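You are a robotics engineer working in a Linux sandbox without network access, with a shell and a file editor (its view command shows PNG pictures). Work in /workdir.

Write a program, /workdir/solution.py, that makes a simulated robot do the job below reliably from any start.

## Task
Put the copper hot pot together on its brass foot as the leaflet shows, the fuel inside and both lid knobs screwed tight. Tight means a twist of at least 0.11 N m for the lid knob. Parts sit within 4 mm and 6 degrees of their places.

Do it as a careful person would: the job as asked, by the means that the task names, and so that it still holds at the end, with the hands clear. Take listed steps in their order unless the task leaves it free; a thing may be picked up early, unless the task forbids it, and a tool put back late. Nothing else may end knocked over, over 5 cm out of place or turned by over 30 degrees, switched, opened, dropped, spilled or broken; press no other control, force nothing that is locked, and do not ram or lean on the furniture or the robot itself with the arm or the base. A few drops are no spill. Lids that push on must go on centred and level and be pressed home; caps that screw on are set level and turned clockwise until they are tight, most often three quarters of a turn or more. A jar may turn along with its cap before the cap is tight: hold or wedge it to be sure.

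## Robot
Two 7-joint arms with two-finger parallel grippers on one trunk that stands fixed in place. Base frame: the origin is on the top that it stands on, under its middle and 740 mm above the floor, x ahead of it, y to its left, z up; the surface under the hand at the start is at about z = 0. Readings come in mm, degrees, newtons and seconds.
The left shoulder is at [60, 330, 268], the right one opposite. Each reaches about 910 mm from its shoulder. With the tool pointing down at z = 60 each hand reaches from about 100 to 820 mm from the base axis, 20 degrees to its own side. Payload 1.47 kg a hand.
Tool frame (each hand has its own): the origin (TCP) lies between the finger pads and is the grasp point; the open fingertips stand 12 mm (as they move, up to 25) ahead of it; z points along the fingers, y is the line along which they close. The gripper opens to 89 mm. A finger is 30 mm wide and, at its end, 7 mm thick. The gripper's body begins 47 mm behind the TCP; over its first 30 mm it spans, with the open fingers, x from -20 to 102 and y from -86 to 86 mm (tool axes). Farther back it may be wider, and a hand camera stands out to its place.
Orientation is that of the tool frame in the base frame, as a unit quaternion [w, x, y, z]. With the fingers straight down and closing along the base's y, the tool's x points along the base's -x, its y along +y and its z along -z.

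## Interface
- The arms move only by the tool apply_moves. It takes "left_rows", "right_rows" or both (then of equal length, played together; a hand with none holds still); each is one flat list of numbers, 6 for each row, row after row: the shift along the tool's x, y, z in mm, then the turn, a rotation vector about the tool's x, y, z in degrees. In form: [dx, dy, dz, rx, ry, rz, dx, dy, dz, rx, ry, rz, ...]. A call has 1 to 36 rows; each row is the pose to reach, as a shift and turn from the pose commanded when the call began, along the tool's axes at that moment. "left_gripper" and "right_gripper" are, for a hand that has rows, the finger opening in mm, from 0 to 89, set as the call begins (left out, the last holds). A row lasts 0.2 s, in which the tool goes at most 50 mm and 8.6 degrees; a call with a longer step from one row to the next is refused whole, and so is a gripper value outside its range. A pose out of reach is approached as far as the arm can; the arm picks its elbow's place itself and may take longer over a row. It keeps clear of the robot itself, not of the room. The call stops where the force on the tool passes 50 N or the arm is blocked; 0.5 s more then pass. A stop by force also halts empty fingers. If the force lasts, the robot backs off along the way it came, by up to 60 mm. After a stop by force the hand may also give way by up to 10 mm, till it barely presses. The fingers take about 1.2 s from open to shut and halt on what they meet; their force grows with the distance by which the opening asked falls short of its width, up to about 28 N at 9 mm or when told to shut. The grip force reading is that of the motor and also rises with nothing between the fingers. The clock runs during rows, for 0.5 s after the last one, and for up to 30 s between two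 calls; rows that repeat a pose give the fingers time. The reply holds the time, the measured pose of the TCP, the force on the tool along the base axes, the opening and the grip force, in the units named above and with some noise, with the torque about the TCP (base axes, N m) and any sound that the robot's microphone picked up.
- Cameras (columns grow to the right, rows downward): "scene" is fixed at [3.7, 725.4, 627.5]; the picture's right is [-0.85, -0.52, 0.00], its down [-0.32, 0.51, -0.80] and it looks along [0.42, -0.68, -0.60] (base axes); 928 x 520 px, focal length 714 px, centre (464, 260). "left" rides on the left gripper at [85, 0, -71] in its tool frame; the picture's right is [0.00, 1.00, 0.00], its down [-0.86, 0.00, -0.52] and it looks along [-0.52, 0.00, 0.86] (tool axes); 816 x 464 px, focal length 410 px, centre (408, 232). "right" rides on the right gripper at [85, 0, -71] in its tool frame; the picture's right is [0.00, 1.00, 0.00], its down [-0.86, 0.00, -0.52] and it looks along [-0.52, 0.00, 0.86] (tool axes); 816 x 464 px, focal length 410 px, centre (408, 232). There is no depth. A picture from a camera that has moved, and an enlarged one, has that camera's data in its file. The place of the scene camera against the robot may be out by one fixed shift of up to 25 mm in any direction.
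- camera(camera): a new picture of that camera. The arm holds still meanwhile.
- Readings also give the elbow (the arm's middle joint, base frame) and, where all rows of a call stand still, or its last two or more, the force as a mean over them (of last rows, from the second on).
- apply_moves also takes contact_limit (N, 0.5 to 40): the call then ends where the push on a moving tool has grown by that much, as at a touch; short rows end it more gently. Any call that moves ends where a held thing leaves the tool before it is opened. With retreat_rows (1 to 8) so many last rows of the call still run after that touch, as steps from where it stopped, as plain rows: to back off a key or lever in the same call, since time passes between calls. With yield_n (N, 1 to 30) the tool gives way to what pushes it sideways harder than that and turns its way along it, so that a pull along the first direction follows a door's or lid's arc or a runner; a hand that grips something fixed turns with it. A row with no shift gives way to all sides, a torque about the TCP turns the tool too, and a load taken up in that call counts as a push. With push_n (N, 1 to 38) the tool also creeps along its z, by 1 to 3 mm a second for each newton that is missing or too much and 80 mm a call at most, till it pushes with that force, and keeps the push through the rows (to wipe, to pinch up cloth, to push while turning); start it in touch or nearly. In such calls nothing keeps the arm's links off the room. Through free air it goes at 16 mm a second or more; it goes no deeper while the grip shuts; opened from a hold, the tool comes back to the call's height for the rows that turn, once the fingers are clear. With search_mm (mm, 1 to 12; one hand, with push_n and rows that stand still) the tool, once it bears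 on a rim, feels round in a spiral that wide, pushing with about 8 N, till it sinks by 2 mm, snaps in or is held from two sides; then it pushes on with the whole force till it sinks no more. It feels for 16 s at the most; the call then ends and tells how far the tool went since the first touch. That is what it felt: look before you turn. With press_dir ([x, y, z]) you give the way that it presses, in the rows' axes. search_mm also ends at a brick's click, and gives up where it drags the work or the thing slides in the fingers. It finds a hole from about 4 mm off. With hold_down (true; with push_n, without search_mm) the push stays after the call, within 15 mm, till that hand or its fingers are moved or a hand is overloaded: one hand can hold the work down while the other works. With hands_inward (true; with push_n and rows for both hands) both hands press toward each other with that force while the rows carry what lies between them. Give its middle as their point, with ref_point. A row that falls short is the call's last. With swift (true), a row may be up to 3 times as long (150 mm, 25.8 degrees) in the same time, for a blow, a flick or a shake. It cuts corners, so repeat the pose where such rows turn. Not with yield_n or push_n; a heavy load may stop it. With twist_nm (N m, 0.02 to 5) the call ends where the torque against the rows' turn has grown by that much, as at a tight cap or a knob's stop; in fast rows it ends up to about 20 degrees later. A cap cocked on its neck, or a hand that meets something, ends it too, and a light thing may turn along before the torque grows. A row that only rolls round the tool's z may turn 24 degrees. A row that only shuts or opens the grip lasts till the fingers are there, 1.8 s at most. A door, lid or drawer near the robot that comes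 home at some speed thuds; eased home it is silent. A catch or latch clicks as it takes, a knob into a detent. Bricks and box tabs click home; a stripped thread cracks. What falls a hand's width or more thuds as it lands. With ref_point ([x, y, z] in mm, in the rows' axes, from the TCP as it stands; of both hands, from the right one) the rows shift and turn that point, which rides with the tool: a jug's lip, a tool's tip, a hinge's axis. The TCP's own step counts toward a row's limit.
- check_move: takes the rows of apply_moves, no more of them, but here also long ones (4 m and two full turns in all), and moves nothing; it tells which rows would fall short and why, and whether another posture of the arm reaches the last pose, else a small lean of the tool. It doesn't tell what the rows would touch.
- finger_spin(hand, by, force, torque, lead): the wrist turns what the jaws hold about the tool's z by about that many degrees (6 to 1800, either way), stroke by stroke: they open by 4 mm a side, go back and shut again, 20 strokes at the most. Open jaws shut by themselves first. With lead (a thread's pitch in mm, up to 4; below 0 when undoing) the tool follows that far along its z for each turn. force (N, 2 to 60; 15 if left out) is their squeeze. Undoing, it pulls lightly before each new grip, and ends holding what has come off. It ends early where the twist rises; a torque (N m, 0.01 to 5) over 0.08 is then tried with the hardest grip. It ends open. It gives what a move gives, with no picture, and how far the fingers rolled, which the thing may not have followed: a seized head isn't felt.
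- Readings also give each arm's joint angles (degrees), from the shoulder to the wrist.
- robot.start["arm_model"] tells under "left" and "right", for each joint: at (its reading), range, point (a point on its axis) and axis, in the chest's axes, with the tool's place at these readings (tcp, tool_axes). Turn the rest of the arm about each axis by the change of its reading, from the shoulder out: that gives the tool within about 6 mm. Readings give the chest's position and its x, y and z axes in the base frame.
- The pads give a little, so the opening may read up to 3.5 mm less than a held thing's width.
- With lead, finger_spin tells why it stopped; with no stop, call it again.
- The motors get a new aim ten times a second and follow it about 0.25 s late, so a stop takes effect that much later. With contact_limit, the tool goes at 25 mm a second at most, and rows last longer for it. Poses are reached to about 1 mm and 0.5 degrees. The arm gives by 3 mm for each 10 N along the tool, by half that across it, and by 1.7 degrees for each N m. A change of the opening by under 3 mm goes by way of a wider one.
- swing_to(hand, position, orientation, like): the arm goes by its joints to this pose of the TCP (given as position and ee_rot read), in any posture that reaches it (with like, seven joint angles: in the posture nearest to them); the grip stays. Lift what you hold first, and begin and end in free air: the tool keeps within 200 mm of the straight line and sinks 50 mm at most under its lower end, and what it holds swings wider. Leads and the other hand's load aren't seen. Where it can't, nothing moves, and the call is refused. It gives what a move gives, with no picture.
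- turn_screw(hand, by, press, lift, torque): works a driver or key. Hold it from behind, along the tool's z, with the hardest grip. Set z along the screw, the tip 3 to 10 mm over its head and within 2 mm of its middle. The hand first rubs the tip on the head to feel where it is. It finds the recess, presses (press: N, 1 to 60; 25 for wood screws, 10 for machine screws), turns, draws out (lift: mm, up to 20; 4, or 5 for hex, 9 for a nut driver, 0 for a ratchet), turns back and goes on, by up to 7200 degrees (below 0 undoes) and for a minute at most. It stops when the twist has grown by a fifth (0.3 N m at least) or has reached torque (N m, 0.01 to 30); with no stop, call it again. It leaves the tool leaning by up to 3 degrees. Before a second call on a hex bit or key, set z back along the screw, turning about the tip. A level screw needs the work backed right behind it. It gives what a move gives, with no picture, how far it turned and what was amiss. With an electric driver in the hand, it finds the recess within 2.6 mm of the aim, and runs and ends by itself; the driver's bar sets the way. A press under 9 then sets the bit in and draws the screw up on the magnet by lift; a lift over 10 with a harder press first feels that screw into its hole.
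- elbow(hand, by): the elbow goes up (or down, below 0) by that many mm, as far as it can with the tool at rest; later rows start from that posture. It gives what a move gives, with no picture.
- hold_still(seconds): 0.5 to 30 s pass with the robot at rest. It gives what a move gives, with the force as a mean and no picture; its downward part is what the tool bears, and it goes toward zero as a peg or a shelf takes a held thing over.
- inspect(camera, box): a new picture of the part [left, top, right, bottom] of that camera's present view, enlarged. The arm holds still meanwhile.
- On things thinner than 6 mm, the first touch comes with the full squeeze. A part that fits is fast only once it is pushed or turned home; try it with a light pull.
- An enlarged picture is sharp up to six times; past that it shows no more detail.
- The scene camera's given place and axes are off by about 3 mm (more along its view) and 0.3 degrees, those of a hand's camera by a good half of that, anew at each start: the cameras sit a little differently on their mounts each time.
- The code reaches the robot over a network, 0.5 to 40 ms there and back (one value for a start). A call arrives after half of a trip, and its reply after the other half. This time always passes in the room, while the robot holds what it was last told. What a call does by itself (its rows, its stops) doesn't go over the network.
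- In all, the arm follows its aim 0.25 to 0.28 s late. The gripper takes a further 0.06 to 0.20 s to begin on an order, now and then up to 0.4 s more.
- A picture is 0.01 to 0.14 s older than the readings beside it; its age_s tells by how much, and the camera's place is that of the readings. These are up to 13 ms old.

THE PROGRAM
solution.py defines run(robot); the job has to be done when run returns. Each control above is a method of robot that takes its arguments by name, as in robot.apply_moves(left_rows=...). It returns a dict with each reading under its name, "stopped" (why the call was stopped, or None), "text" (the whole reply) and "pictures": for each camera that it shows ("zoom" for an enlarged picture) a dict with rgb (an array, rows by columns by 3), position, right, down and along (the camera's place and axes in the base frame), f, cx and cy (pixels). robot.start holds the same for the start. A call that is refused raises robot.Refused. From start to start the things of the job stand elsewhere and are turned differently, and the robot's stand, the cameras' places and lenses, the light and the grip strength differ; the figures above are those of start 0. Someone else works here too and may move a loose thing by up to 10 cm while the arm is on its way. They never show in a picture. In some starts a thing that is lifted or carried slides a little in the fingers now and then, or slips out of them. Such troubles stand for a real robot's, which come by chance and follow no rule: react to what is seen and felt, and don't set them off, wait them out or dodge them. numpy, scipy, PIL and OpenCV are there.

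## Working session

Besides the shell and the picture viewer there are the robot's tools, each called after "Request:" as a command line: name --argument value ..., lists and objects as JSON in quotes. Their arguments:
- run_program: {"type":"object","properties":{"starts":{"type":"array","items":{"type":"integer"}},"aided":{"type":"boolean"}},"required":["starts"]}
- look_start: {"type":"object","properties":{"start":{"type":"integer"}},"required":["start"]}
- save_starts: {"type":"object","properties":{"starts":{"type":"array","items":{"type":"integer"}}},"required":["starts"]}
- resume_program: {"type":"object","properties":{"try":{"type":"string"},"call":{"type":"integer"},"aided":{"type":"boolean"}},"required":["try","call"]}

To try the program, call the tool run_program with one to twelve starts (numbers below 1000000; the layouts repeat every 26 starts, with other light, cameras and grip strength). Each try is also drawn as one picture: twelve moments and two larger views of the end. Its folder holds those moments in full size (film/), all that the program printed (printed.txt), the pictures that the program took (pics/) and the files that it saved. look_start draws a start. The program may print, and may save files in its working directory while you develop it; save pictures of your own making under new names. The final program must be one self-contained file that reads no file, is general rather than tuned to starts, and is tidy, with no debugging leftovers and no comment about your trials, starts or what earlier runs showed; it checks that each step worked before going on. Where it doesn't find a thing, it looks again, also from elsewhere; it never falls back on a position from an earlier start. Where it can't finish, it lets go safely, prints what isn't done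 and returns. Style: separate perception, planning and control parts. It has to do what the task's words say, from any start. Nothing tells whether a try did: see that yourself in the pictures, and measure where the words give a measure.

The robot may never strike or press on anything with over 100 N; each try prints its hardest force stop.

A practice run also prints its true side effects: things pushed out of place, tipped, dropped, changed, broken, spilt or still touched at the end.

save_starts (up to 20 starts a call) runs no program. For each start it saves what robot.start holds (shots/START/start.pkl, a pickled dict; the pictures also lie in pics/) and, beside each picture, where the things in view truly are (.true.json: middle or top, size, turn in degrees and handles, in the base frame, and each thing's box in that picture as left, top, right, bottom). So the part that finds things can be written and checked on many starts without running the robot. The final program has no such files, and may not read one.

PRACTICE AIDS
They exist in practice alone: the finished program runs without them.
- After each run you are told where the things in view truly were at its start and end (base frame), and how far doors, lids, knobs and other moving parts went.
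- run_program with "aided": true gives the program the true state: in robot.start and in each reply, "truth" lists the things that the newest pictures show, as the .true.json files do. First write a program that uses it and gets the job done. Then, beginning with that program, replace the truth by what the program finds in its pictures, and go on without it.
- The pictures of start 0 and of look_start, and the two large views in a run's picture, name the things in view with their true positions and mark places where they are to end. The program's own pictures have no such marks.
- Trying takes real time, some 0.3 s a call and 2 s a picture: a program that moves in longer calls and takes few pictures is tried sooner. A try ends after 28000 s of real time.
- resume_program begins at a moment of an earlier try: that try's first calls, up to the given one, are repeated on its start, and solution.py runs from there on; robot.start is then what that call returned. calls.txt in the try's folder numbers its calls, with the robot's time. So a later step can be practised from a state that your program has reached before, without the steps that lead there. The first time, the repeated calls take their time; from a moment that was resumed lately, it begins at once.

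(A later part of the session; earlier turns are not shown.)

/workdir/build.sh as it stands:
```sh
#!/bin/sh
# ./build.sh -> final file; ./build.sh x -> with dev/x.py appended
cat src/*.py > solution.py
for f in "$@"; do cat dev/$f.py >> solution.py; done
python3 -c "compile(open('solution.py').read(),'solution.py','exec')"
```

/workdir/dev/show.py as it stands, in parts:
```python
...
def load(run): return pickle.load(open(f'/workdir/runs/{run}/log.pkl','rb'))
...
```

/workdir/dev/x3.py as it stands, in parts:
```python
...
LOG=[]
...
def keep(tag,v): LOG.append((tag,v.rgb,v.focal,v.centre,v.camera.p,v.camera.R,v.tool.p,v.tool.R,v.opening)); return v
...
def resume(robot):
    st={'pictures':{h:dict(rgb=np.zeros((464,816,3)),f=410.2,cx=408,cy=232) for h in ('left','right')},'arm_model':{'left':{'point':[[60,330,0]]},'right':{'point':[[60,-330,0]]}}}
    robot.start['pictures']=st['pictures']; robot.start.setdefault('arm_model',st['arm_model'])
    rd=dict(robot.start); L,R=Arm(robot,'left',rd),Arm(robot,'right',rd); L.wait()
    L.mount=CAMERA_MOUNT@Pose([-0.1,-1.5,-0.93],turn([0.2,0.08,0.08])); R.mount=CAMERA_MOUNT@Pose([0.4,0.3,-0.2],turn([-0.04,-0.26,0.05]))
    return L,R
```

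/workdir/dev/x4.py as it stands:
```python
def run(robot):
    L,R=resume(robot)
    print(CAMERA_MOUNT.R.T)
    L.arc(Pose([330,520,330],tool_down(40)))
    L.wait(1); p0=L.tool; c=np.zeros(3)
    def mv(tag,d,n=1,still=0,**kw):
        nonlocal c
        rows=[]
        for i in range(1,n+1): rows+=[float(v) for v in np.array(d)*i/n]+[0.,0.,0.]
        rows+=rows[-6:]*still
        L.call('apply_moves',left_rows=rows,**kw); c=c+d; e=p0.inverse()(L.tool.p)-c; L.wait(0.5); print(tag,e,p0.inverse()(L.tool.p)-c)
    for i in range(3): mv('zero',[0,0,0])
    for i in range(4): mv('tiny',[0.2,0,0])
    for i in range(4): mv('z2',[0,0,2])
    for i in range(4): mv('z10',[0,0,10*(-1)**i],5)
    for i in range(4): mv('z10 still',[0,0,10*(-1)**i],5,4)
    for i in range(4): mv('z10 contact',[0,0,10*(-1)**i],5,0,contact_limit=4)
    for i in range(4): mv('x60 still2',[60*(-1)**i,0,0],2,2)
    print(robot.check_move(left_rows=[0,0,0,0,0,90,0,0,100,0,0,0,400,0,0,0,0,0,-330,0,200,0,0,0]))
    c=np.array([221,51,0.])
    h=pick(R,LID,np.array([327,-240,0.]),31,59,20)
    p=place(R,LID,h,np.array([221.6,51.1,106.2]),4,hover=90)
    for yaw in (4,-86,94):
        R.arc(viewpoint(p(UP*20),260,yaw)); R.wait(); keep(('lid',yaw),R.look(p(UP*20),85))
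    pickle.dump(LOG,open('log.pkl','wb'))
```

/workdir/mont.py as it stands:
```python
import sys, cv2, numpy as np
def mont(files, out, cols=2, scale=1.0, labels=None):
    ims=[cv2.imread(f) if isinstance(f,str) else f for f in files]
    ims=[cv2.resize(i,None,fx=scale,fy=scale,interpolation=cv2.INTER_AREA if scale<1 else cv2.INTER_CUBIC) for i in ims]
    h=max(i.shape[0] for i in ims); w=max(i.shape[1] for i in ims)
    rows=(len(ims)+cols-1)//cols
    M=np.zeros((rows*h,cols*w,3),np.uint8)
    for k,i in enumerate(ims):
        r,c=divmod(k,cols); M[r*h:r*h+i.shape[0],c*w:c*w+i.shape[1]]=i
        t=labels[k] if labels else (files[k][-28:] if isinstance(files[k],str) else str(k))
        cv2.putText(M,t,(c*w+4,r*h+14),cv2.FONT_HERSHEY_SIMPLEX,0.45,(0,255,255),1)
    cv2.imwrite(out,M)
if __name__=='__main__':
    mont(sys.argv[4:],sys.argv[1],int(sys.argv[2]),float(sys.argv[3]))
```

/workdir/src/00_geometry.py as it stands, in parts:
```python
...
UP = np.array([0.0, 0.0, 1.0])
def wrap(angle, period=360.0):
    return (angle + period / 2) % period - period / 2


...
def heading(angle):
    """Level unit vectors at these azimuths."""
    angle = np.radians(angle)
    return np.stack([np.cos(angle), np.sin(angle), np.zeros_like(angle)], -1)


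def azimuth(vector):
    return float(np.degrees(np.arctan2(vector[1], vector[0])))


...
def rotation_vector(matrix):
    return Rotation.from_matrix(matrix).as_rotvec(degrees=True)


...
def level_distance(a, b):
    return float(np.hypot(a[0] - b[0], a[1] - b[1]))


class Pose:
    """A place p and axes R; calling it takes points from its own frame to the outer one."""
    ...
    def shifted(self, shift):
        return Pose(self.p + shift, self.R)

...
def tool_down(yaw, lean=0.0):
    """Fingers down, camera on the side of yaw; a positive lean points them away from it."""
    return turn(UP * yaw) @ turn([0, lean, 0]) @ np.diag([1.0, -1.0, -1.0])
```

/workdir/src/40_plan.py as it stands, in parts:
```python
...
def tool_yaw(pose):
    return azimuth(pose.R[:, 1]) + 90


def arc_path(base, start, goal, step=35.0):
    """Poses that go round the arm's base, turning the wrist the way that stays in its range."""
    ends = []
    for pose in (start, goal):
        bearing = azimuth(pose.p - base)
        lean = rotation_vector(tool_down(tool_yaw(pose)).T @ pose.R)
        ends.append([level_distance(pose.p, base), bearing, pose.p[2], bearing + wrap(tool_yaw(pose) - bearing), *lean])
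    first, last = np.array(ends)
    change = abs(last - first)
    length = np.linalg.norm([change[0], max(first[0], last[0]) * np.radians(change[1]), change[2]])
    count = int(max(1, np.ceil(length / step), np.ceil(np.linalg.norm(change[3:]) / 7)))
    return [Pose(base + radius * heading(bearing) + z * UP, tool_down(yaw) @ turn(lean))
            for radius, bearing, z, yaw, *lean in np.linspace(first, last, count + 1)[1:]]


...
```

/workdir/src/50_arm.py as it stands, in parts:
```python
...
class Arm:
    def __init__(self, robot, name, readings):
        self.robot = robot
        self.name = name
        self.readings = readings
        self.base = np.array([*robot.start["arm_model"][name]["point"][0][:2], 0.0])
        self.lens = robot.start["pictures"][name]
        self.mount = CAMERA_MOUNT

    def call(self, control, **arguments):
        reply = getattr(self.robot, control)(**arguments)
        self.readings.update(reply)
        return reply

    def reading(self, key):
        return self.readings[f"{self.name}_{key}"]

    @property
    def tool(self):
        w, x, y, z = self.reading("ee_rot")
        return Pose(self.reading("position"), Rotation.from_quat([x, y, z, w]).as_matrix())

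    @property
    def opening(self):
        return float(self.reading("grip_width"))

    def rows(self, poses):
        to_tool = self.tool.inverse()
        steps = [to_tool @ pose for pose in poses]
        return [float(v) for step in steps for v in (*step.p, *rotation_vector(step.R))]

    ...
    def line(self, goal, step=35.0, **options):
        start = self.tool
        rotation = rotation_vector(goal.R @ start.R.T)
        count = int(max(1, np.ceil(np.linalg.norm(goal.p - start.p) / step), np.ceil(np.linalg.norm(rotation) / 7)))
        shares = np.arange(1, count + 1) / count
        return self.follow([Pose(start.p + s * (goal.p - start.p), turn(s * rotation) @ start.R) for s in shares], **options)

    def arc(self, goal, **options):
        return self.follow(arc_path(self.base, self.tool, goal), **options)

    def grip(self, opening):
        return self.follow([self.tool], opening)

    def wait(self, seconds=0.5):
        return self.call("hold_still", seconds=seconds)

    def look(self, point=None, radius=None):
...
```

View /workdir/start0/pics/000_scene.png

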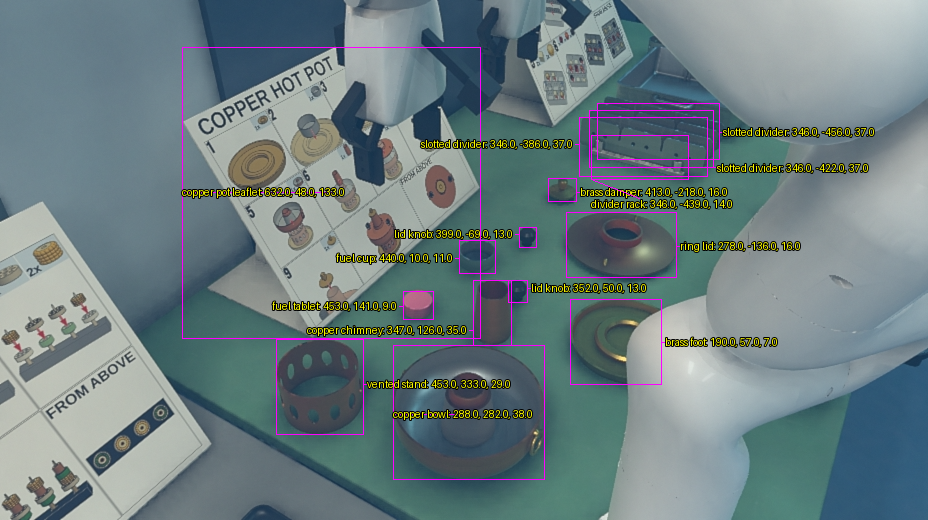

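```bash
cd /workdir && cat > dev/x7.py <<'EOF'
def run(robot):
    L,R=resume(robot)
    lid=np.array([221.9,51.7,106.2]); stud=lid+65*heading(-86); h=Pose([0.74,0.19,34.42],np.diag([1,-1,-1.]))
    def S(tag,r): print(tag,r['stopped'],(R.tool@h).p-stud,'yaw %.1f'%tool_yaw(R.tool),R.opening,R.reading('ft_force'),r.get('right_mean force'),R.reading('wrist_torque'),[l for l in r['text'].split('\n') if not l.startswith(('left','right','chest','time'))])
    def K(): print([ (t['name'][-5:],t['centre'],t['yaw'],t['tilt']) for t in R.call('inspect',camera='right',box=[208,200,608,426])['truth'] if t['name'] in('lid knob','ring lid','copper bowl')])
    def roll(by,n,**kw):
        rows=[]
        for i in range(1,n+1): rows+=[0,0,0,0,0,by*i/n]
        return R.call('apply_moves',right_rows=[float(v) for v in rows],**kw)
    for k in range(14):
        R.grip(33); R.line(Pose([*stud[:2],stud[2]+10.5+34.5],tool_down(-86+30))); R.grip(0)
        r=roll(60,6,twist_nm=0.06); S('turn',r); K()
        if r['stopped']: print(r['text']); break
    for k in range(16):
        tq=[R.wait()['right_wrist_torque'][2] for i in range(4)]; S('step %.3f'%np.mean(tq),R.wait())
        if abs(np.mean(tq))>0.22: break
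        r=roll(3,1)
    K(); R.grip(40); R.line(R.tool.shifted(UP*60)); K()
EOF
./build.sh x3 x7; sed -n 1,5p dev/x4.py; grep -n "def resume" dev/*.py
```

```text
def run(robot):
    L,R=resume(robot)
    print(CAMERA_MOUNT.R.T)
    L.arc(Pose([330,520,330],tool_down(40)))
    L.wait(1); p0=L.tool; c=np.zeros(3)
dev/x3.py:60:def resume(robot):
```

Request:
resume_program --try "011_start4" --call 468 --aided true

```text
start 4: the program ran to its end; ended at 643 s after 63 calls; force stops 0; side effects: none; picture: runs/012_start4/film.png
truly, at the start (base frame, mm): brass foot middle [222.0, 51.0, 7.0], turned 161.0 degrees; fuel cup middle [387.0, 238.0, 11.0], turned 6.0 degrees; fuel tablet middle [488.0, -118.0, 9.0], turned 90.0 degrees; vented stand middle [461.0, 337.0, 29.0], turned 89.0 degrees; copper bowl middle [226.0, 259.0, 38.0], turned 14.0 degrees; copper chimney middle [385.0, 103.0, 35.0], turned -5.0 degrees; ring lid middle [327.0, -240.0, 16.0], turned -59.0 degrees; brass damper middle [370.0, -13.0, 16.0], turned -4.0 degrees; lid knob middle [551.0, -204.0, 13.0], turned -3.0 degrees; lid knob middle [435.0, 34.0, 13.0], turned -34.0 degrees; copper pot leaflet middle [629.0, 84.0, 133.0], turned -88.0 degrees; slotted divider middle [346.0, -386.0, 37.0], turned 0.0 degrees; slotted divider middle [346.0, -421.0, 37.0], turned 0.0 degrees; slotted divider middle [346.0, -456.0, 37.0], turned 0.0 degrees; divider rack middle [346.0, -439.0, 14.0], turned -90.0 degrees; slotted divider middle [346.0, -491.0, 37.0], turned 0.0 degrees
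truly, at the end (base frame, mm): brass foot middle [222.0, 51.0, 7.0], turned 161.0 degrees; fuel cup middle [223.0, 51.0, 17.0], turned -23.0 degrees; fuel tablet middle [474.0, -31.0, 9.0], turned 93.0 degrees; copper bowl middle [224.0, 52.0, 94.0], turned -88.0 degrees; copper chimney middle [224.0, 52.0, 153.0], turned -6.0 degrees; ring lid middle [226.0, 52.0, 122.0], turned -90.0 degrees; brass damper middle [370.0, -13.0, 16.0], turned -4.0 degrees; lid knob middle [226.0, -13.0, 128.0], turned -33.0 degrees; lid knob middle [435.0, 34.0, 13.0], turned -34.0 degrees; bitter melon ring middle [302.0, 508.0, 13.0], turned 124.0 degrees; bitter melon ring middle [375.0, 508.0, 13.0], turned 141.0 degrees; pierced corn round middle [302.0, 582.0, 17.0], turned 124.0 degrees; pierced corn round middle [375.0, 582.0, 17.0], turned 141.0 degrees; bitter melon ring middle [229.0, 508.0, 13.0], turned 107.0 degrees; food tray middle [266.0, 545.0, 6.0], turned -90.0 degrees; pierced corn round middle [229.0, 582.0, 17.0], turned 107.0 degrees
6 (right hand): the torque grew by the amount asked; the commanded pose is now the measured one']
[(' bowl', [220.0, 51.0, 94.0], -84.0, 0), ('g lid', [218.0, 51.0, 122.0], -82.0, 0), (' knob', [227.0, -13.0, 128.0], -13.0, 0), (' knob', [435.0, 34.0, 13.0], -34.0, 0)]
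time: 589.2
left_position: [331.5, 521.3, 320.6]
left_ee_rot: [-0.001, 0.941, 0.339, -0.001]
left_ft_force: [-0.2, 0.1, -0.5]
left_wrist_torque: [-0.01, 0.03, -0.01]
left_grip_width: 88.8
left_finger_force: 0.2
left_joint angles: [44.6, -57.6, -48.0, 124.9, -39.4, 99.2, 46.2]
left_elbow: [-74.3, 517.4, 453.1]
right_position: [227.0, -13.7, 151.1]
right_ee_rot: [0.0, -0.635, 0.773, 0.0]
right_ft_force: [2.0, -0.7, -0.2]
right_wrist_torque: [0.02, 0.0, -0.12]
right_grip_width: 24.7
right_finger_force: 27.8
right_joint angles: [4.2, -27.5, 56.1, 145.2, 28.1, 54.4, 141.1]
right_elbow: [-49.4, -293.1, 539.2]
right joints allow a turn about the tool's z of: [60.0, -340.0]
chest position: [0.1, 0.1, 267.9]
chest axes: [[1.0, 0.0, 0.0], [0.0, 1.0, 0.0], [0.0, 0.0, 1.0]]
stopped in row 6 (right hand): the torque grew by the amount asked; the commanded pose is now the measured one
step -0.140 None [ 0.04 -1.25 10.48] yaw 258.8 24.7 [1.7, -0.3, 0.5] [2.39, -0.35, -0.18] [0.03, -0.03, -0.14] []
step 0.062 None [-0.39 -1.03 10.58] yaw 256.5 24.7 [-1.5, 0.4, 0.2] [-0.94, 0.09, 0.01] [-0.01, 0.02, 0.05] []
step 0.128 None [-0.78 -1.06 10.58] yaw 253.5 24.7 [-0.9, -0.1, -0.4] [-1.23, -0.13, 0.2] [-0.01, 0.04, 0.08] []
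step 0.148 None [-1.12 -0.93 10.58] yaw 250.6 24.7 [-0.4, -0.4, 0.6] [-1.28, 0.16, 0.4] [0.03, 0.02, 0.13] []
step 0.145 None [-0.95 -0.91 10.58] yaw 247.6 24.7 [-0.6, 0.1, 0.2] [-1.14, -0.1, 0.04] [0.02, 0.02, 0.11] []
step 0.210 None [-1.08 -0.78 10.58] yaw 244.6 24.7 [-3.1, 0.2, -0.2] [-3.03, 0.34, 0.74] [-0.01, 0.03, 0.16] []
step 0.185 None [-1.17 -0.59 10.58] yaw 241.7 24.7 [-3.0, -0.2, 0.5] [-3.28, 0.31, 0.51] [-0.01, 0.02, 0.2] []
step 0.195 None [-1.16 -0.49 10.59] yaw 238.6 24.7 [-3.1, 0.0, 0.6] [-2.61, 0.25, 0.3] [-0.03, 0.01, 0.14] []
step 0.255 None [-1.54 -0.35 10.48] yaw 235.5 24.7 [-3.8, -0.8, 0.3] [-3.4, -0.03, 0.26] [0.03, 0.14, 0.24] []
[(' bowl', [224.0, 52.0, 94.0], -88.0, 0), ('g lid', [226.0, 52.0, 122.0], -90.0, 0), (' knob', [226.0, -13.0, 128.0], -34.0, 0), (' knob', [435.0, 34.0, 13.0], -34.0, 0)]
[(' bowl', [224.0, 52.0, 94.0], -88.0, 0), ('g lid', [226.0, 52.0, 122.0], -90.0, 0), (' knob', [226.0, -13.0, 128.0], -33.0, 0), (' knob', [435.0, 34.0, 13.0], -34.0, 0)]
```

```bash
cd /workdir && cut -c1-230 runs/012_start4/printed.txt | head -30
```

```text
turn stopped in row 6 (right hand): the torque grew by the amount asked; the commanded pose is now the measured one [ 0.24 -1.25 10.48] yaw 258.8 24.7 [2.0, -0.7, -0.2] None [0.02, 0.0, -0.12] ['stopped in row 6 (right hand): the 
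[(' bowl', [220.0, 51.0, 94.0], -84.0, 0), ('g lid', [218.0, 51.0, 122.0], -82.0, 0), (' knob', [227.0, -13.0, 128.0], -13.0, 0), (' knob', [435.0, 34.0, 13.0], -34.0, 0)]
time: 589.2
left_position: [331.5, 521.3, 320.6]
left_ee_rot: [-0.001, 0.941, 0.339, -0.001]
left_ft_force: [-0.2, 0.1, -0.5]
left_wrist_torque: [-0.01, 0.03, -0.01]
left_grip_width: 88.8
left_finger_force: 0.2
left_joint angles: [44.6, -57.6, -48.0, 124.9, -39.4, 99.2, 46.2]
left_elbow: [-74.3, 517.4, 453.1]
right_position: [227.0, -13.7, 151.1]
right_ee_rot: [0.0, -0.635, 0.773, 0.0]
right_ft_force: [2.0, -0.7, -0.2]
right_wrist_torque: [0.02, 0.0, -0.12]
right_grip_width: 24.7
right_finger_force: 27.8
right_joint angles: [4.2, -27.5, 56.1, 145.2, 28.1, 54.4, 141.1]
right_elbow: [-49.4, -293.1, 539.2]
right joints allow a turn about the tool's z of: [60.0, -340.0]
chest position: [0.1, 0.1, 267.9]
chest axes: [[1.0, 0.0, 0.0], [0.0, 1.0, 0.0], [0.0, 0.0, 1.0]]
stopped in row 6 (right hand): the torque grew by the amount asked; the commanded pose is now the measured one
step -0.140 None [ 0.04 -1.25 10.48] yaw 258.8 24.7 [1.7, -0.3, 0.5] [2.39, -0.35, -0.18] [0.03, -0.03, -0.14] []
step 0.062 None [-0.39 -1.03 10.58] yaw 256.5 24.7 [-1.5, 0.4, 0.2] [-0.94, 0.09, 0.01] [-0.01, 0.02, 0.05] []
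step 0.128 None [-0.78 -1.06 10.58] yaw 253.5 24.7 [-0.9, -0.1, -0.4] [-1.23, -0.13, 0.2] [-0.01, 0.04, 0.08] []
step 0.148 None [-1.12 -0.93 10.58] yaw 250.6 24.7 [-0.4, -0.4, 0.6] [-1.28, 0.16, 0.4] [0.03, 0.02, 0.13] []
step 0.145 None [-0.95 -0.91 10.58] yaw 247.6 24.7 [-0.6, 0.1, 0.2] [-1.14, -0.1, 0.04] [0.02, 0.02, 0.11] []
step 0.210 None [-1.08 -0.78 10.58] yaw 244.6 24.7 [-3.1, 0.2, -0.2] [-3.03, 0.34, 0.74] [-0.01, 0.03, 0.16] []
step 0.185 None [-1.17 -0.59 10.58] yaw 241.7 24.7 [-3.0, -0.2, 0.5] [-3.28, 0.31, 0.51] [-0.01, 0.02, 0.2] []
```

View /workdir/runs/012_start4/film.png

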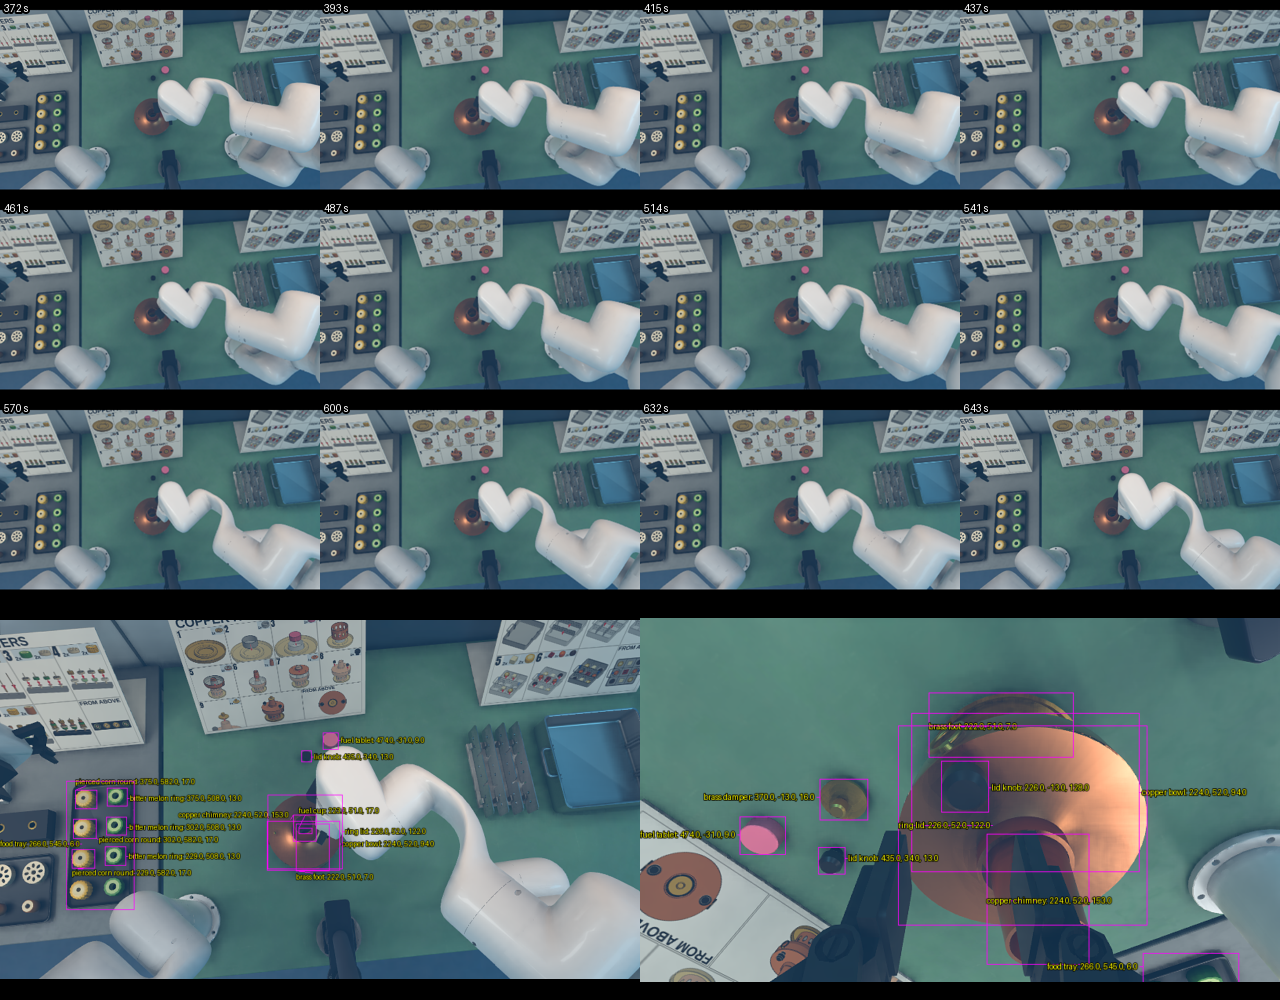

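```bash
cd /workdir
python3 - <<'EOF'
import pickle,numpy as np
np.set_printoptions(precision=2,suppress=True,linewidth=160)
for s in (0,8,3):
    d=pickle.load(open(f'shots/{s}/start.pkl','rb'))
    print(d.keys())
    for h in ('left','right'):
        print(h,d[h+'_position'],d[h+'_joint angles'])
        if s==0:
            for k,v in d['arm_model'][h].items(): print('  ',k,v)
        else: print(d['arm_model'][h]['axis'][6],d['arm_model'][h]['at'])
EOF
```

```text
dict_keys(['stopped', 'text', 'time', 'left_position', 'left_ee_rot', 'left_ft_force', 'left_wrist_torque', 'left_grip_width', 'left_finger_force', 'left_joint angles', 'left_elbow', 'right_position', 'right_ee_rot', 'right_ft_force', 'right_wrist_torque', 'right_grip_width', 'right_finger_force', 'right_joint angles', 'right_elbow', 'chest position', 'chest axes', 'pictures', 'arm_model'])
left [408.7, 217.1, 288.2] [37.6, -22.8, -16.6, 128.5, -6.6, 73.6, -155.9]
   at [37.61, -22.81, -16.64, 128.46, -6.65, 73.58, -155.9]
   range [[-175.0, 175.0], [-116.0, 118.0], [-175.0, 175.0], [-3.0, 181.0], [-175.0, 175.0], [-95.0, 178.0], [-175.0, 175.0]]
   point [[60.0, 330.0, 0.0], [60.0, 330.0, 0.0], [-30.0, 399.3, 270.1], [15.9, 382.9, 289.6], [339.4, 248.1, 266.7], [339.4, 248.1, 266.7], [408.7, 217.1, 169.7]]
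   axis [[0.0, 0.0, -1.0], [0.6103, 0.7922, 0.0], [0.3071, -0.2366, -0.9218], [0.3757, 0.9201, -0.111], [-0.8757, 0.3916, 0.2826], [0.4083, 0.9129, 0.0], [-0.0001, 0.0, 1.0]]
   slides [False, False, False, False, False, False, False]
   tcp [408.8, 217.1, 19.9]
   tool_axes [[-1.0, -0.0001, -0.0001], [-0.0001, 1.0, 0.0], [0.0001, 0.0, -1.0]]
right [475.3, -138.8, 245.4] [22.1, -3.0, 2.6, 117.4, 0.1, 65.5, -155.4]
   at [22.06, -2.96, 2.62, 117.4, 0.15, 65.55, -155.4]
   range [[-175.0, 175.0], [-116.0, 118.0], [-175.0, 175.0], [-3.0, 181.0], [-175.0, 175.0], [-95.0, 178.0], [-175.0, 175.0]]
   point [[60.0, -330.0, 0.0], [60.0, -330.0, 0.0], [46.0, -335.7, 292.6], [93.6, -313.8, 295.3], [406.2, -170.4, 224.1], [406.2, -170.4, 224.1], [475.3, -138.8, 127.1]]
   axis [[0.0, 0.0, 1.0], [-0.3755, 0.9268, 0.0], [-0.0478, -0.0194, 0.9987], [-0.4174, 0.9087, -0.0024], [0.8276, 0.3791, -0.4139], [-0.4164, 0.9092, 0.0], [0.0, 0.0, -1.0]]
   slides [False, False, False, False, False, False, False]
   tcp [475.3, -138.8, -22.7]
   tool_axes [[-1.0, -0.0001, 0.0], [-0.0001, 1.0, 0.0], [0.0, 0.0, -1.0]]
dict_keys(['stopped', 'text', 'time', 'left_position', 'left_ee_rot', 'left_ft_force', 'left_wrist_torque', 'left_grip_width', 'left_finger_force', 'left_joint angles', 'left_elbow', 'right_position', 'right_ee_rot', 'right_ft_force', 'right_wrist_torque', 'right_grip_width', 'right_finger_force', 'right_joint angles', 'right_elbow', 'chest position', 'chest axes', 'pictures', 'arm_model'])
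left [545.7, 336.5, 244.1] [103.4, -43.9, -82.5, 108.3, -44.0, 81.9, -148.4]
[-0.0009, 0.0, 1.0] [103.4, -43.91, -82.53, 108.3, -44.02, 81.87, -148.45]
right [365.8, -140.1, 311.0] [62.7, -26.1, -24.9, 125.8, -10.9, 78.4, -137.7]
[-0.0003, -0.0001, -1.0] [62.75, -26.08, -24.93, 125.76, -10.9, 78.4, -137.71]
dict_keys(['stopped', 'text', 'time', 'left_position', 'left_ee_rot', 'left_ft_force', 'left_wrist_torque', 'left_grip_width', 'left_finger_force', 'left_joint angles', 'left_elbow', 'right_position', 'right_ee_rot', 'right_ft_force', 'right_wrist_torque', 'right_grip_width', 'right_finger_force', 'right_joint angles', 'right_elbow', 'chest position', 'chest axes', 'pictures', 'arm_model'])
left [68.5, 730.6, 275.8] [-87.1, -14.8, -1.5, 124.4, -0.4, 70.4, 91.5]
[0.0, -0.0001, 1.0] [-87.12, -14.82, -1.52, 124.43, -0.41, 70.38, 91.55]
right [462.7, 5.5, 235.1] [29.0, 10.3, 11.7, 103.3, -2.3, 66.6, -138.6]
[0.0, 0.0, -1.0] [28.96, 10.32, 11.74, 103.35, -2.28, 66.55, -138.57]
```

```bash
cd /workdir && python3 mont.py v/a.png 4 0.45 $(for s in 1 2 3 5 8 10 14 15 18 20 22 25; do echo shots/$s/pics/000_scene.png; done)
```

```text
(no output)
```

View /workdir/v/a.png

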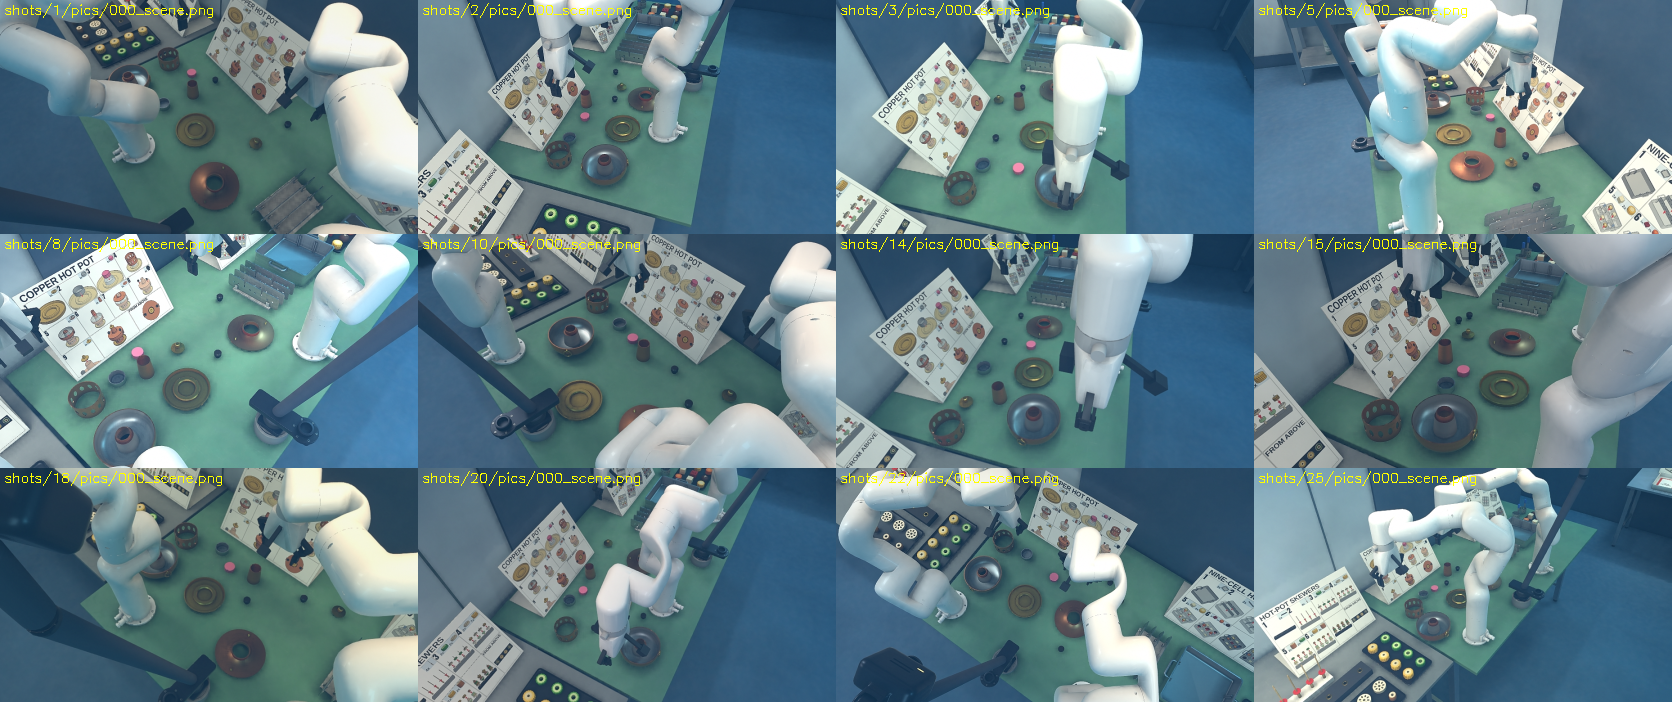

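```bash
cd /workdir && python3 - <<'EOF'
import re
s=open('src/40_plan.py').read()
s=s.replace('''def arc_path(base, start, goal, step=35.0):
    """Poses that go round the arm's base, turning the wrist the way that stays in its range."""
    ends = []
    for pose in (start, goal):
        bearing = azimuth(pose.p - base)
        lean = rotation_vector(tool_down(tool_yaw(pose)).T @ pose.R)
        ends.append([level_distance(pose.p, base), bearing, pose.p[2], bearing + wrap(tool_yaw(pose) - bearing), *lean])
''','''def arc_path(base, start, goal, wrist=0.0, step=45.0):
    """Poses that go round the arm's base, turning the wrist the way that stays in its range.

    wrist is about how far the hand is turned, at the start, from pointing its camera outward.
    """
    ends = []
    for pose, near in ((start, wrist), (goal, 0.0)):
        bearing = azimuth(pose.p - base)
        yaw = bearing + near + wrap(tool_yaw(pose) - bearing - near)
        lean = rotation_vector(tool_down(yaw).T @ pose.R)
        ends.append([level_distance(pose.p, base), bearing, pose.p[2], yaw, *lean])
''').replace('/ 7)))','/ 8)))')
open('src/40_plan.py','w').write(s)
s=open('src/50_arm.py').read()
s=s.replace('''        self.base = np.array([*robot.start["arm_model"][name]["point"][0][:2], 0.0])
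''','''        model = robot.start["arm_model"][name]
        self.base = np.array([*model["point"][0][:2], 0.0])
        self.wrist_sense = -np.sign(np.dot(model["axis"][-1], model["tool_axes"][2]))
''').replace('''    def rows(self''','''    @property
    def wrist(self):
        return self.wrist_sense * self.reading("joint angles")[-1]

    def rows(self''').replace('arc_path(self.base, self.tool, goal)','arc_path(self.base, self.tool, goal, self.wrist)')
open('src/50_arm.py','w').write(s)
s=open('dev/x3.py').read()
s=s.replace("{'point':[[60,330,0]]}","{'point':[[60,330,0]],'axis':[[0,0,1]],'tool_axes':[0,0,[0,0,-1]]}").replace("{'point':[[60,-330,0]]}","{'point':[[60,-330,0]],'axis':[[0,0,-1]],'tool_axes':[0,0,[0,0,-1]]}")
open('dev/x3.py','w').write(s)
EOF
cat > dev/x8.py <<'EOF'
import time as _t
def run(robot):
    rd=dict(robot.start); L,R=Arm(robot,'left',rd),Arm(robot,'right',rd); TR={}
    def note():
        for t in rd.get('truth',[]): TR[(t['name'],tuple(np.round(np.array(t['centre'])/20)))]=t
    note()
    for a,side,bs in ((R,-1,(35,-5)),(L,1,(-25,15,55,95))):
        for b in bs:
            g=Pose(a.base+350*heading(b)+400*UP,tool_down(b+side*90))
            s=a.arc(g); a.wait(); keep((a.name,b),a.look()); note(); print(a.name,b,s,a.tool.p-g.p,a.wrist,rd['time'])
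        a.arc(Pose(a.base+330*heading(side*(45 if side<0 else 70))+330*UP,tool_down(side*45+side*40)))
    pickle.dump(LOG,open('log.pkl','wb')); pickle.dump(list(TR.values()),open('truth.pkl','wb'))
    foot=np.array([t for t in TR.values() if t['name']=='brass foot'][0]['centre'])*[1,1,0]
    for a in (L,R):
        d=level_distance(foot,a.base); b=azimuth(foot-a.base); print(a.name,'foot dist',d,b)
        if 230<d<600: continue
        for rel in (-160,-120,-80,-40,0,40,80,120,160):
            hi=Pose(foot+260*UP,tool_down(b+rel))
            P=arc_path(a.base,a.tool,hi,a.wrist); P=P[::-3][::-1]+[hi.shifted(-UP*z) for z in (40,80,110,150,190,220)]
            r=a.call('check_move',**{a.name+'_rows':a.rows(P)}); print('  rel',rel,len(P),{k:v for k,v in r.items() if k not in('pictures','truth')} if rel==-160 else r['text'][:260].replace('\n',' | '))
EOF
./build.sh x3 x8
```

```text
(no output)
```

Request:
run_program --starts '[1,2,3,5,8,10,14,15,18,20,22,25]' --aided true

```text
start 1: the program ran to its end; ended at 32 s after 39 calls; force stops 0; side effects: none; picture: runs/013_start1/film.png
truly, at the start (base frame, mm): brass foot middle [269.0, 268.0, 7.0], turned -97.0 degrees; fuel cup middle [231.0, 438.0, 11.0], turned -178.0 degrees; fuel tablet middle [416.0, 515.0, 9.0], turned 31.0 degrees; vented stand middle [373.0, 628.0, 29.0], turned 83.0 degrees; copper bowl middle [173.0, 602.0, 38.0], turned -24.0 degrees; copper chimney middle [358.0, 418.0, 35.0], turned 81.0 degrees; ring lid middle [201.0, 57.0, 16.0], turned 26.0 degrees; brass damper middle [412.0, 94.0, 16.0], turned -31.0 degrees; lid knob middle [473.0, 421.0, 13.0], turned 127.0 degrees; lid knob middle [559.0, 82.0, 13.0], turned -118.0 degrees; slotted divider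 middle [346.0, -86.0, 37.0], turned 0.0 degrees; slotted divider middle [346.0, -122.0, 37.0], turned 0.0 degrees; slotted divider middle [346.0, -156.0, 37.0], turned 0.0 degrees; divider rack middle [346.0, -139.0, 14.0], turned -90.0 degrees; slotted divider middle [346.0, -192.0, 37.0], turned 0.0 degrees; copper pot leaflet middle [634.0, 375.0, 133.0], turned -91.0 degrees
truly, at the end (base frame, mm): brass foot middle [269.0, 268.0, 7.0], turned -97.0 degrees; fuel cup middle [231.0, 438.0, 11.0], turned -178.0 degrees; fuel tablet middle [416.0, 515.0, 9.0], turned 31.0 degrees; vented stand middle [373.0, 628.0, 29.0], turned 83.0 degrees; copper bowl middle [173.0, 602.0, 38.0], turned -24.0 degrees; copper chimney middle [358.0, 418.0, 35.0], turned 81.0 degrees; ring lid middle [201.0, 57.0, 16.0], turned 26.0 degrees; brass damper middle [412.0, 94.0, 16.0], turned -31.0 degrees; lid knob middle [473.0, 421.0, 13.0], turned 127.0 degrees; lid knob middle [559.0, 82.0, 13.0], turned -118.0 degrees; bitter melon ring middle [157.0, 808.0, 13.0], turned 90.0 degrees; bitter melon ring middle [229.0, 808.0, 13.0], turned 107.0 degrees; square pot middle [346.0, -375.0, 32.0], turned -90.0 degrees; bitter melon ring middle [303.0, 808.0, 13.0], turned 124.0 degrees; pierced corn round middle [157.0, 882.0, 17.0], turned 90.0 degrees; food tray middle [266.0, 845.0, 6.0], turned -90.0 degrees
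right 35 None [1.2  1.35 1.4 ] -84.0 8.3
right -5 None [ 0.23  2.6  -0.9 ] -91.2 11.2
left -25 None [-0.21 -0.08 -0.9 ] 78.8 17.8
left 15 None [-1.37  0.81  2.6 ] 86.5 20.6
left 55 None [4.95 1.2  2.6 ] 94.2 24.2
left 95 None [-3.9  -4.47 -1.3 ] 101.6 27.2
left foot dist 218.0022935659164 -16.52302754154848
  rel -160 17 {'stopped': None, 'text': "left hand would fall short: row 12, 13, 14, 15, 16, 17 (row 12: the arm would meet the robot's body; short by 9.0 mm and 0.0 degrees; another posture of the arm reaches the last pose)", 'left hand would fall short': "row 12, 13, 14, 15, 16, 17 (row 12: the arm would meet the robot's body; short by 9.0 mm and 0.0 degrees; another posture of the arm reaches the last pose)"}
  rel -120 16 left hand would fall short: row 12, 13, 14, 15, 16 (row 12: the arm would meet the robot's body; short by 39.0 mm and 0.0 degrees; another posture of the arm reaches the last pose)
  rel -80 14 left hand would fall short: row 8, 9, 10, 11, 12, 13, 14 (row 8: the arm would meet the robot's body; short by 8.0 mm and 55.0 degrees; another posture of the arm reaches the last pose)
  rel -40 12 every row is in reach
  rel 0 11 every row is in reach
  rel 40 10 every row is in reach
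  rel 80 10 every row is in reach
  rel 120 10 every row is in reach
  rel 160 10 every row is in reach
right foot dist 633.4705991598979 70.73556464680118
  rel -160 16 {'stopped': None, 'text': 'every row is in reach', 'every row is in reach': ''}
  rel -120 16 every row is in reach
  rel -80 16 every row is in reach
  rel -40 16 every row is in reach
  rel 0 16 every row is in reach
  rel 40 16 right hand would fall short: row 10, 11, 12, 13, 14, 15, 16 (row 10: joint 7 at its end (1 is at the shoulder); short by 41.0 mm and 110.0 degrees; another posture of the arm reaches the last pose)
  rel 80 16 right hand would fall short: row 8, 9, 10, 11, 12, 13, 14, 15, 16 (row 8: joint 7 at its end (1 is at the shoulder); short by 30.0 mm and 86.0 degrees; another posture of the arm reaches the last pose)
  rel 120 18 right hand would fall short: row 8, 9, 10, 11, 12, 13, 14, 15, 16, 17, 18 (row 8: joint 7 at its end (1 is at the shoulder); short by 20.0 mm and 72.0 degrees; another posture of the arm reaches the last pose)
  rel 160 20 right hand would fall short: row 9, 10, 11, 12, 13, 14, 16, 17, 18, 19, 20 (row 9: joint 7 at its end (1 is at the shoulder); short by 14.0 mm and 52.0 degrees; another posture of the arm reaches the last pose)

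start 2: the program ran to its end; ended at 34 s after 39 calls; force stops 0; side effects: none; picture: runs/013_start2/film.png
truly, at the start (base frame, mm): brass foot middle [222.0, 370.0, 7.0], turned -99.0 degrees; fuel cup middle [406.0, 488.0, 11.0], turned 89.0 degrees; fuel tablet middle [395.0, 355.0, 9.0], turned -126.0 degrees; vented stand middle [403.0, 587.0, 29.0], turned 81.0 degrees; copper bowl middle [221.0, 584.0, 38.0], turned -155.0 degrees; copper chimney middle [422.0, 273.0, 35.0], turned 111.0 degrees; ring lid middle [180.0, 165.0, 16.0], turned 90.0 degrees; brass damper middle [307.0, 122.0, 16.0], turned -167.0 degrees; lid knob middle [370.0, 24.0, 13.0], turned 65.0 degrees; lid knob middle [310.0, 214.0, 13.0], turned 13.0 degrees; slotted divider middle [296.0, -86.0, 37.0], turned 0.0 degrees; slotted divider middle [296.0, -121.0, 37.0], turned 0.0 degrees; slotted divider middle [296.0, -156.0, 37.0], turned 0.0 degrees; divider rack middle [296.0, -139.0, 14.0], turned -90.0 degrees; slotted divider middle [296.0, -191.0, 37.0], turned 0.0 degrees; copper pot leaflet middle [576.0, 363.0, 133.0], turned -91.0 degrees
truly, at the end (base frame, mm): brass foot middle [222.0, 370.0, 7.0], turned -99.0 degrees; fuel cup middle [406.0, 488.0, 11.0], turned 89.0 degrees; fuel tablet middle [395.0, 355.0, 9.0], turned -126.0 degrees; vented stand middle [403.0, 587.0, 29.0], turned 81.0 degrees; copper bowl middle [221.0, 584.0, 38.0], turned -155.0 degrees; copper chimney middle [422.0, 273.0, 35.0], turned 111.0 degrees; ring lid middle [180.0, 165.0, 16.0], turned 90.0 degrees; lid knob middle [370.0, 24.0, 13.0], turned 65.0 degrees; lid knob middle [310.0, 214.0, 13.0], turned 13.0 degrees; bitter melon ring middle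 [179.0, 808.0, 13.0], turned 107.0 degrees; square pot middle [296.0, -375.0, 32.0], turned -90.0 degrees; bitter melon ring middle [106.0, 808.0, 13.0], turned 90.0 degrees; bitter melon ring middle [252.0, 808.0, 13.0], turned 124.0 degrees; food tray middle [216.0, 845.0, 6.0], turned -90.0 degrees; bitter melon ring middle [325.0, 808.0, 13.0], turned 141.0 degrees; pierced corn round middle [179.0, 882.0, 17.0], turned 107.0 degrees
0, 2.0, 0.0] degrees about the base axes)
right foot dist 718.5012178138601 76.96952105158596
  rel -160 18 {'stopped': None, 'text': 'right hand would fall short: row 11, 12, 13, 14, 15, 18 (row 11: the arm is stretched; short by 30.0 mm and 0.0 degrees; no clear posture reaches the last pose from here; it does with the tool turned by [18.0, 24.0, 0.0] degrees about the base axes)', 'right hand would fall short': 'row 11, 12, 13, 14, 15, 18 (row 11: the arm is stretched; short by 30.0 mm and 0.0 degrees; no clear posture reaches the last pose from here; it does with the tool turned by [18.0, 24.0, 0.0] degrees about the base axes)'}
  rel -120 18 right hand would fall short: row 11, 12, 13, 14, 15, 18 (row 11: the arm is stretched; short by 30.0 mm and 1.0 degrees; no clear posture reaches the last pose from here; it does with the tool turned by [20.0, 22.0, 0.0] degrees about the base axes)
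  rel -80 18 right hand would fall short: row 11, 12, 13, 14, 15, 18 (row 11: the arm is stretched; short by 29.0 mm and 2.0 degrees; no clear posture reaches the last pose from here; it does with the tool turned by [30.0, -2.0, 0.0] degrees about the base axes)
  rel -40 18 right hand would fall short: row 11, 12, 13, 14, 15, 18 (row 11: the arm is stretched; short by 29.0 mm and 2.0 degrees; another posture of the arm reaches the last pose)
  rel 0 18 right hand would fall short: row 11, 12, 13, 14, 15, 18 (row 11: the arm is stretched; short by 29.0 mm and 3.0 degrees; no clear posture reaches the last pose from here; it does with the tool turned by [13.0, 8.0, 0.0] degrees about the base axes)
  rel 40 18 right hand would fall short: row 11, 12, 13, 14, 15, 16, 17, 18 (row 11: joint 7 at its end (1 is at the shoulder); short by 48.0 mm and 133.0 degrees; another posture of the arm reaches the last pose)
  rel 80 18 right hand would fall short: row 9, 10, 11, 12, 13, 14, 15, 16, 17, 18 (row 9: joint 7 at its end (1 is at the shoulder); short by 34.0 mm and 99.0 degrees; another posture of the arm reaches the last pose)
  rel 120 18 right hand would fall short: row 8, 9, 10, 11, 12, 13, 14, 15, 16, 17, 18 (row 8: joint 7 at its end (1 is at the shoulder); short by 26.0 mm and 79.0 degrees; no clear posture reaches the last pose from here)
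  rel 160 20 right hand would fall short: row 8, 9, 10, 11, 12, 13, 14, 15, 16, 17, 18, 19, 20 (row 8: joint 7 at its end (1 is at the shoulder); short by 18.0 mm and 69.0 degrees; another posture of the arm reaches the last pose)

start 3: the program ran to its end; ended at 31 s after 39 calls; force stops 0; side effects: none; picture: runs/013_start3/film.png
truly, at the start (base frame, mm): brass foot middle [221.0, 383.0, 7.0], turned -93.0 degrees; fuel cup middle [379.0, 562.0, 11.0], turned 75.0 degrees; fuel tablet middle [253.0, 548.0, 9.0], turned -2.0 degrees; vented stand middle [408.0, 670.0, 29.0], turned 82.0 degrees; copper bowl middle [101.0, 591.0, 38.0], turned 121.0 degrees; copper chimney middle [340.0, 235.0, 35.0], turned -26.0 degrees; ring lid middle [201.0, 90.0, 16.0], turned -180.0 degrees; brass damper middle [441.0, 216.0, 16.0], turned -79.0 degrees; lid knob middle [376.0, 435.0, 13.0], turned -94.0 degrees; lid knob middle [358.0, 115.0, 13.0], turned -82.0 degrees; slotted divider middle [296.0, -36.0, 37.0], turned 0.0 degrees; slotted divider middle [296.0, -72.0, 37.0], turned 0.0 degrees; slotted divider middle [296.0, -106.0, 37.0], turned 0.0 degrees; bitter melon ring middle [107.0, 858.0, 13.0], turned 90.0 degrees; slotted divider middle [296.0, -142.0, 37.0], turned 0.0 degrees; divider rack middle [296.0, -89.0, 14.0], turned -90.0 degrees
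truly, at the end (base frame, mm): brass foot middle [221.0, 383.0, 7.0], turned -93.0 degrees; fuel cup middle [379.0, 562.0, 11.0], turned 75.0 degrees; fuel tablet middle [253.0, 548.0, 9.0], turned -2.0 degrees; vented stand middle [408.0, 670.0, 29.0], turned 82.0 degrees; copper bowl middle [101.0, 591.0, 38.0], turned 121.0 degrees; copper chimney middle [340.0, 235.0, 35.0], turned -26.0 degrees; ring lid middle [201.0, 90.0, 16.0], turned -180.0 degrees; brass damper middle [441.0, 216.0, 16.0], turned -79.0 degrees; lid knob middle [376.0, 435.0, 13.0], turned -94.0 degrees; lid knob middle [358.0, 115.0, 13.0], turned -82.0 degrees; bitter melon ring middle [179.0, 858.0, 13.0], turned 107.0 degrees; bitter melon ring middle [107.0, 858.0, 13.0], turned 90.0 degrees; bitter melon ring middle [253.0, 858.0, 13.0], turned 124.0 degrees; square pot middle [296.0, -325.0, 32.0], turned -90.0 degrees; bitter melon ring middle [325.0, 858.0, 13.0], turned 141.0 degrees; food tray middle [216.0, 895.0, 6.0], turned -90.0 degrees
64431457763
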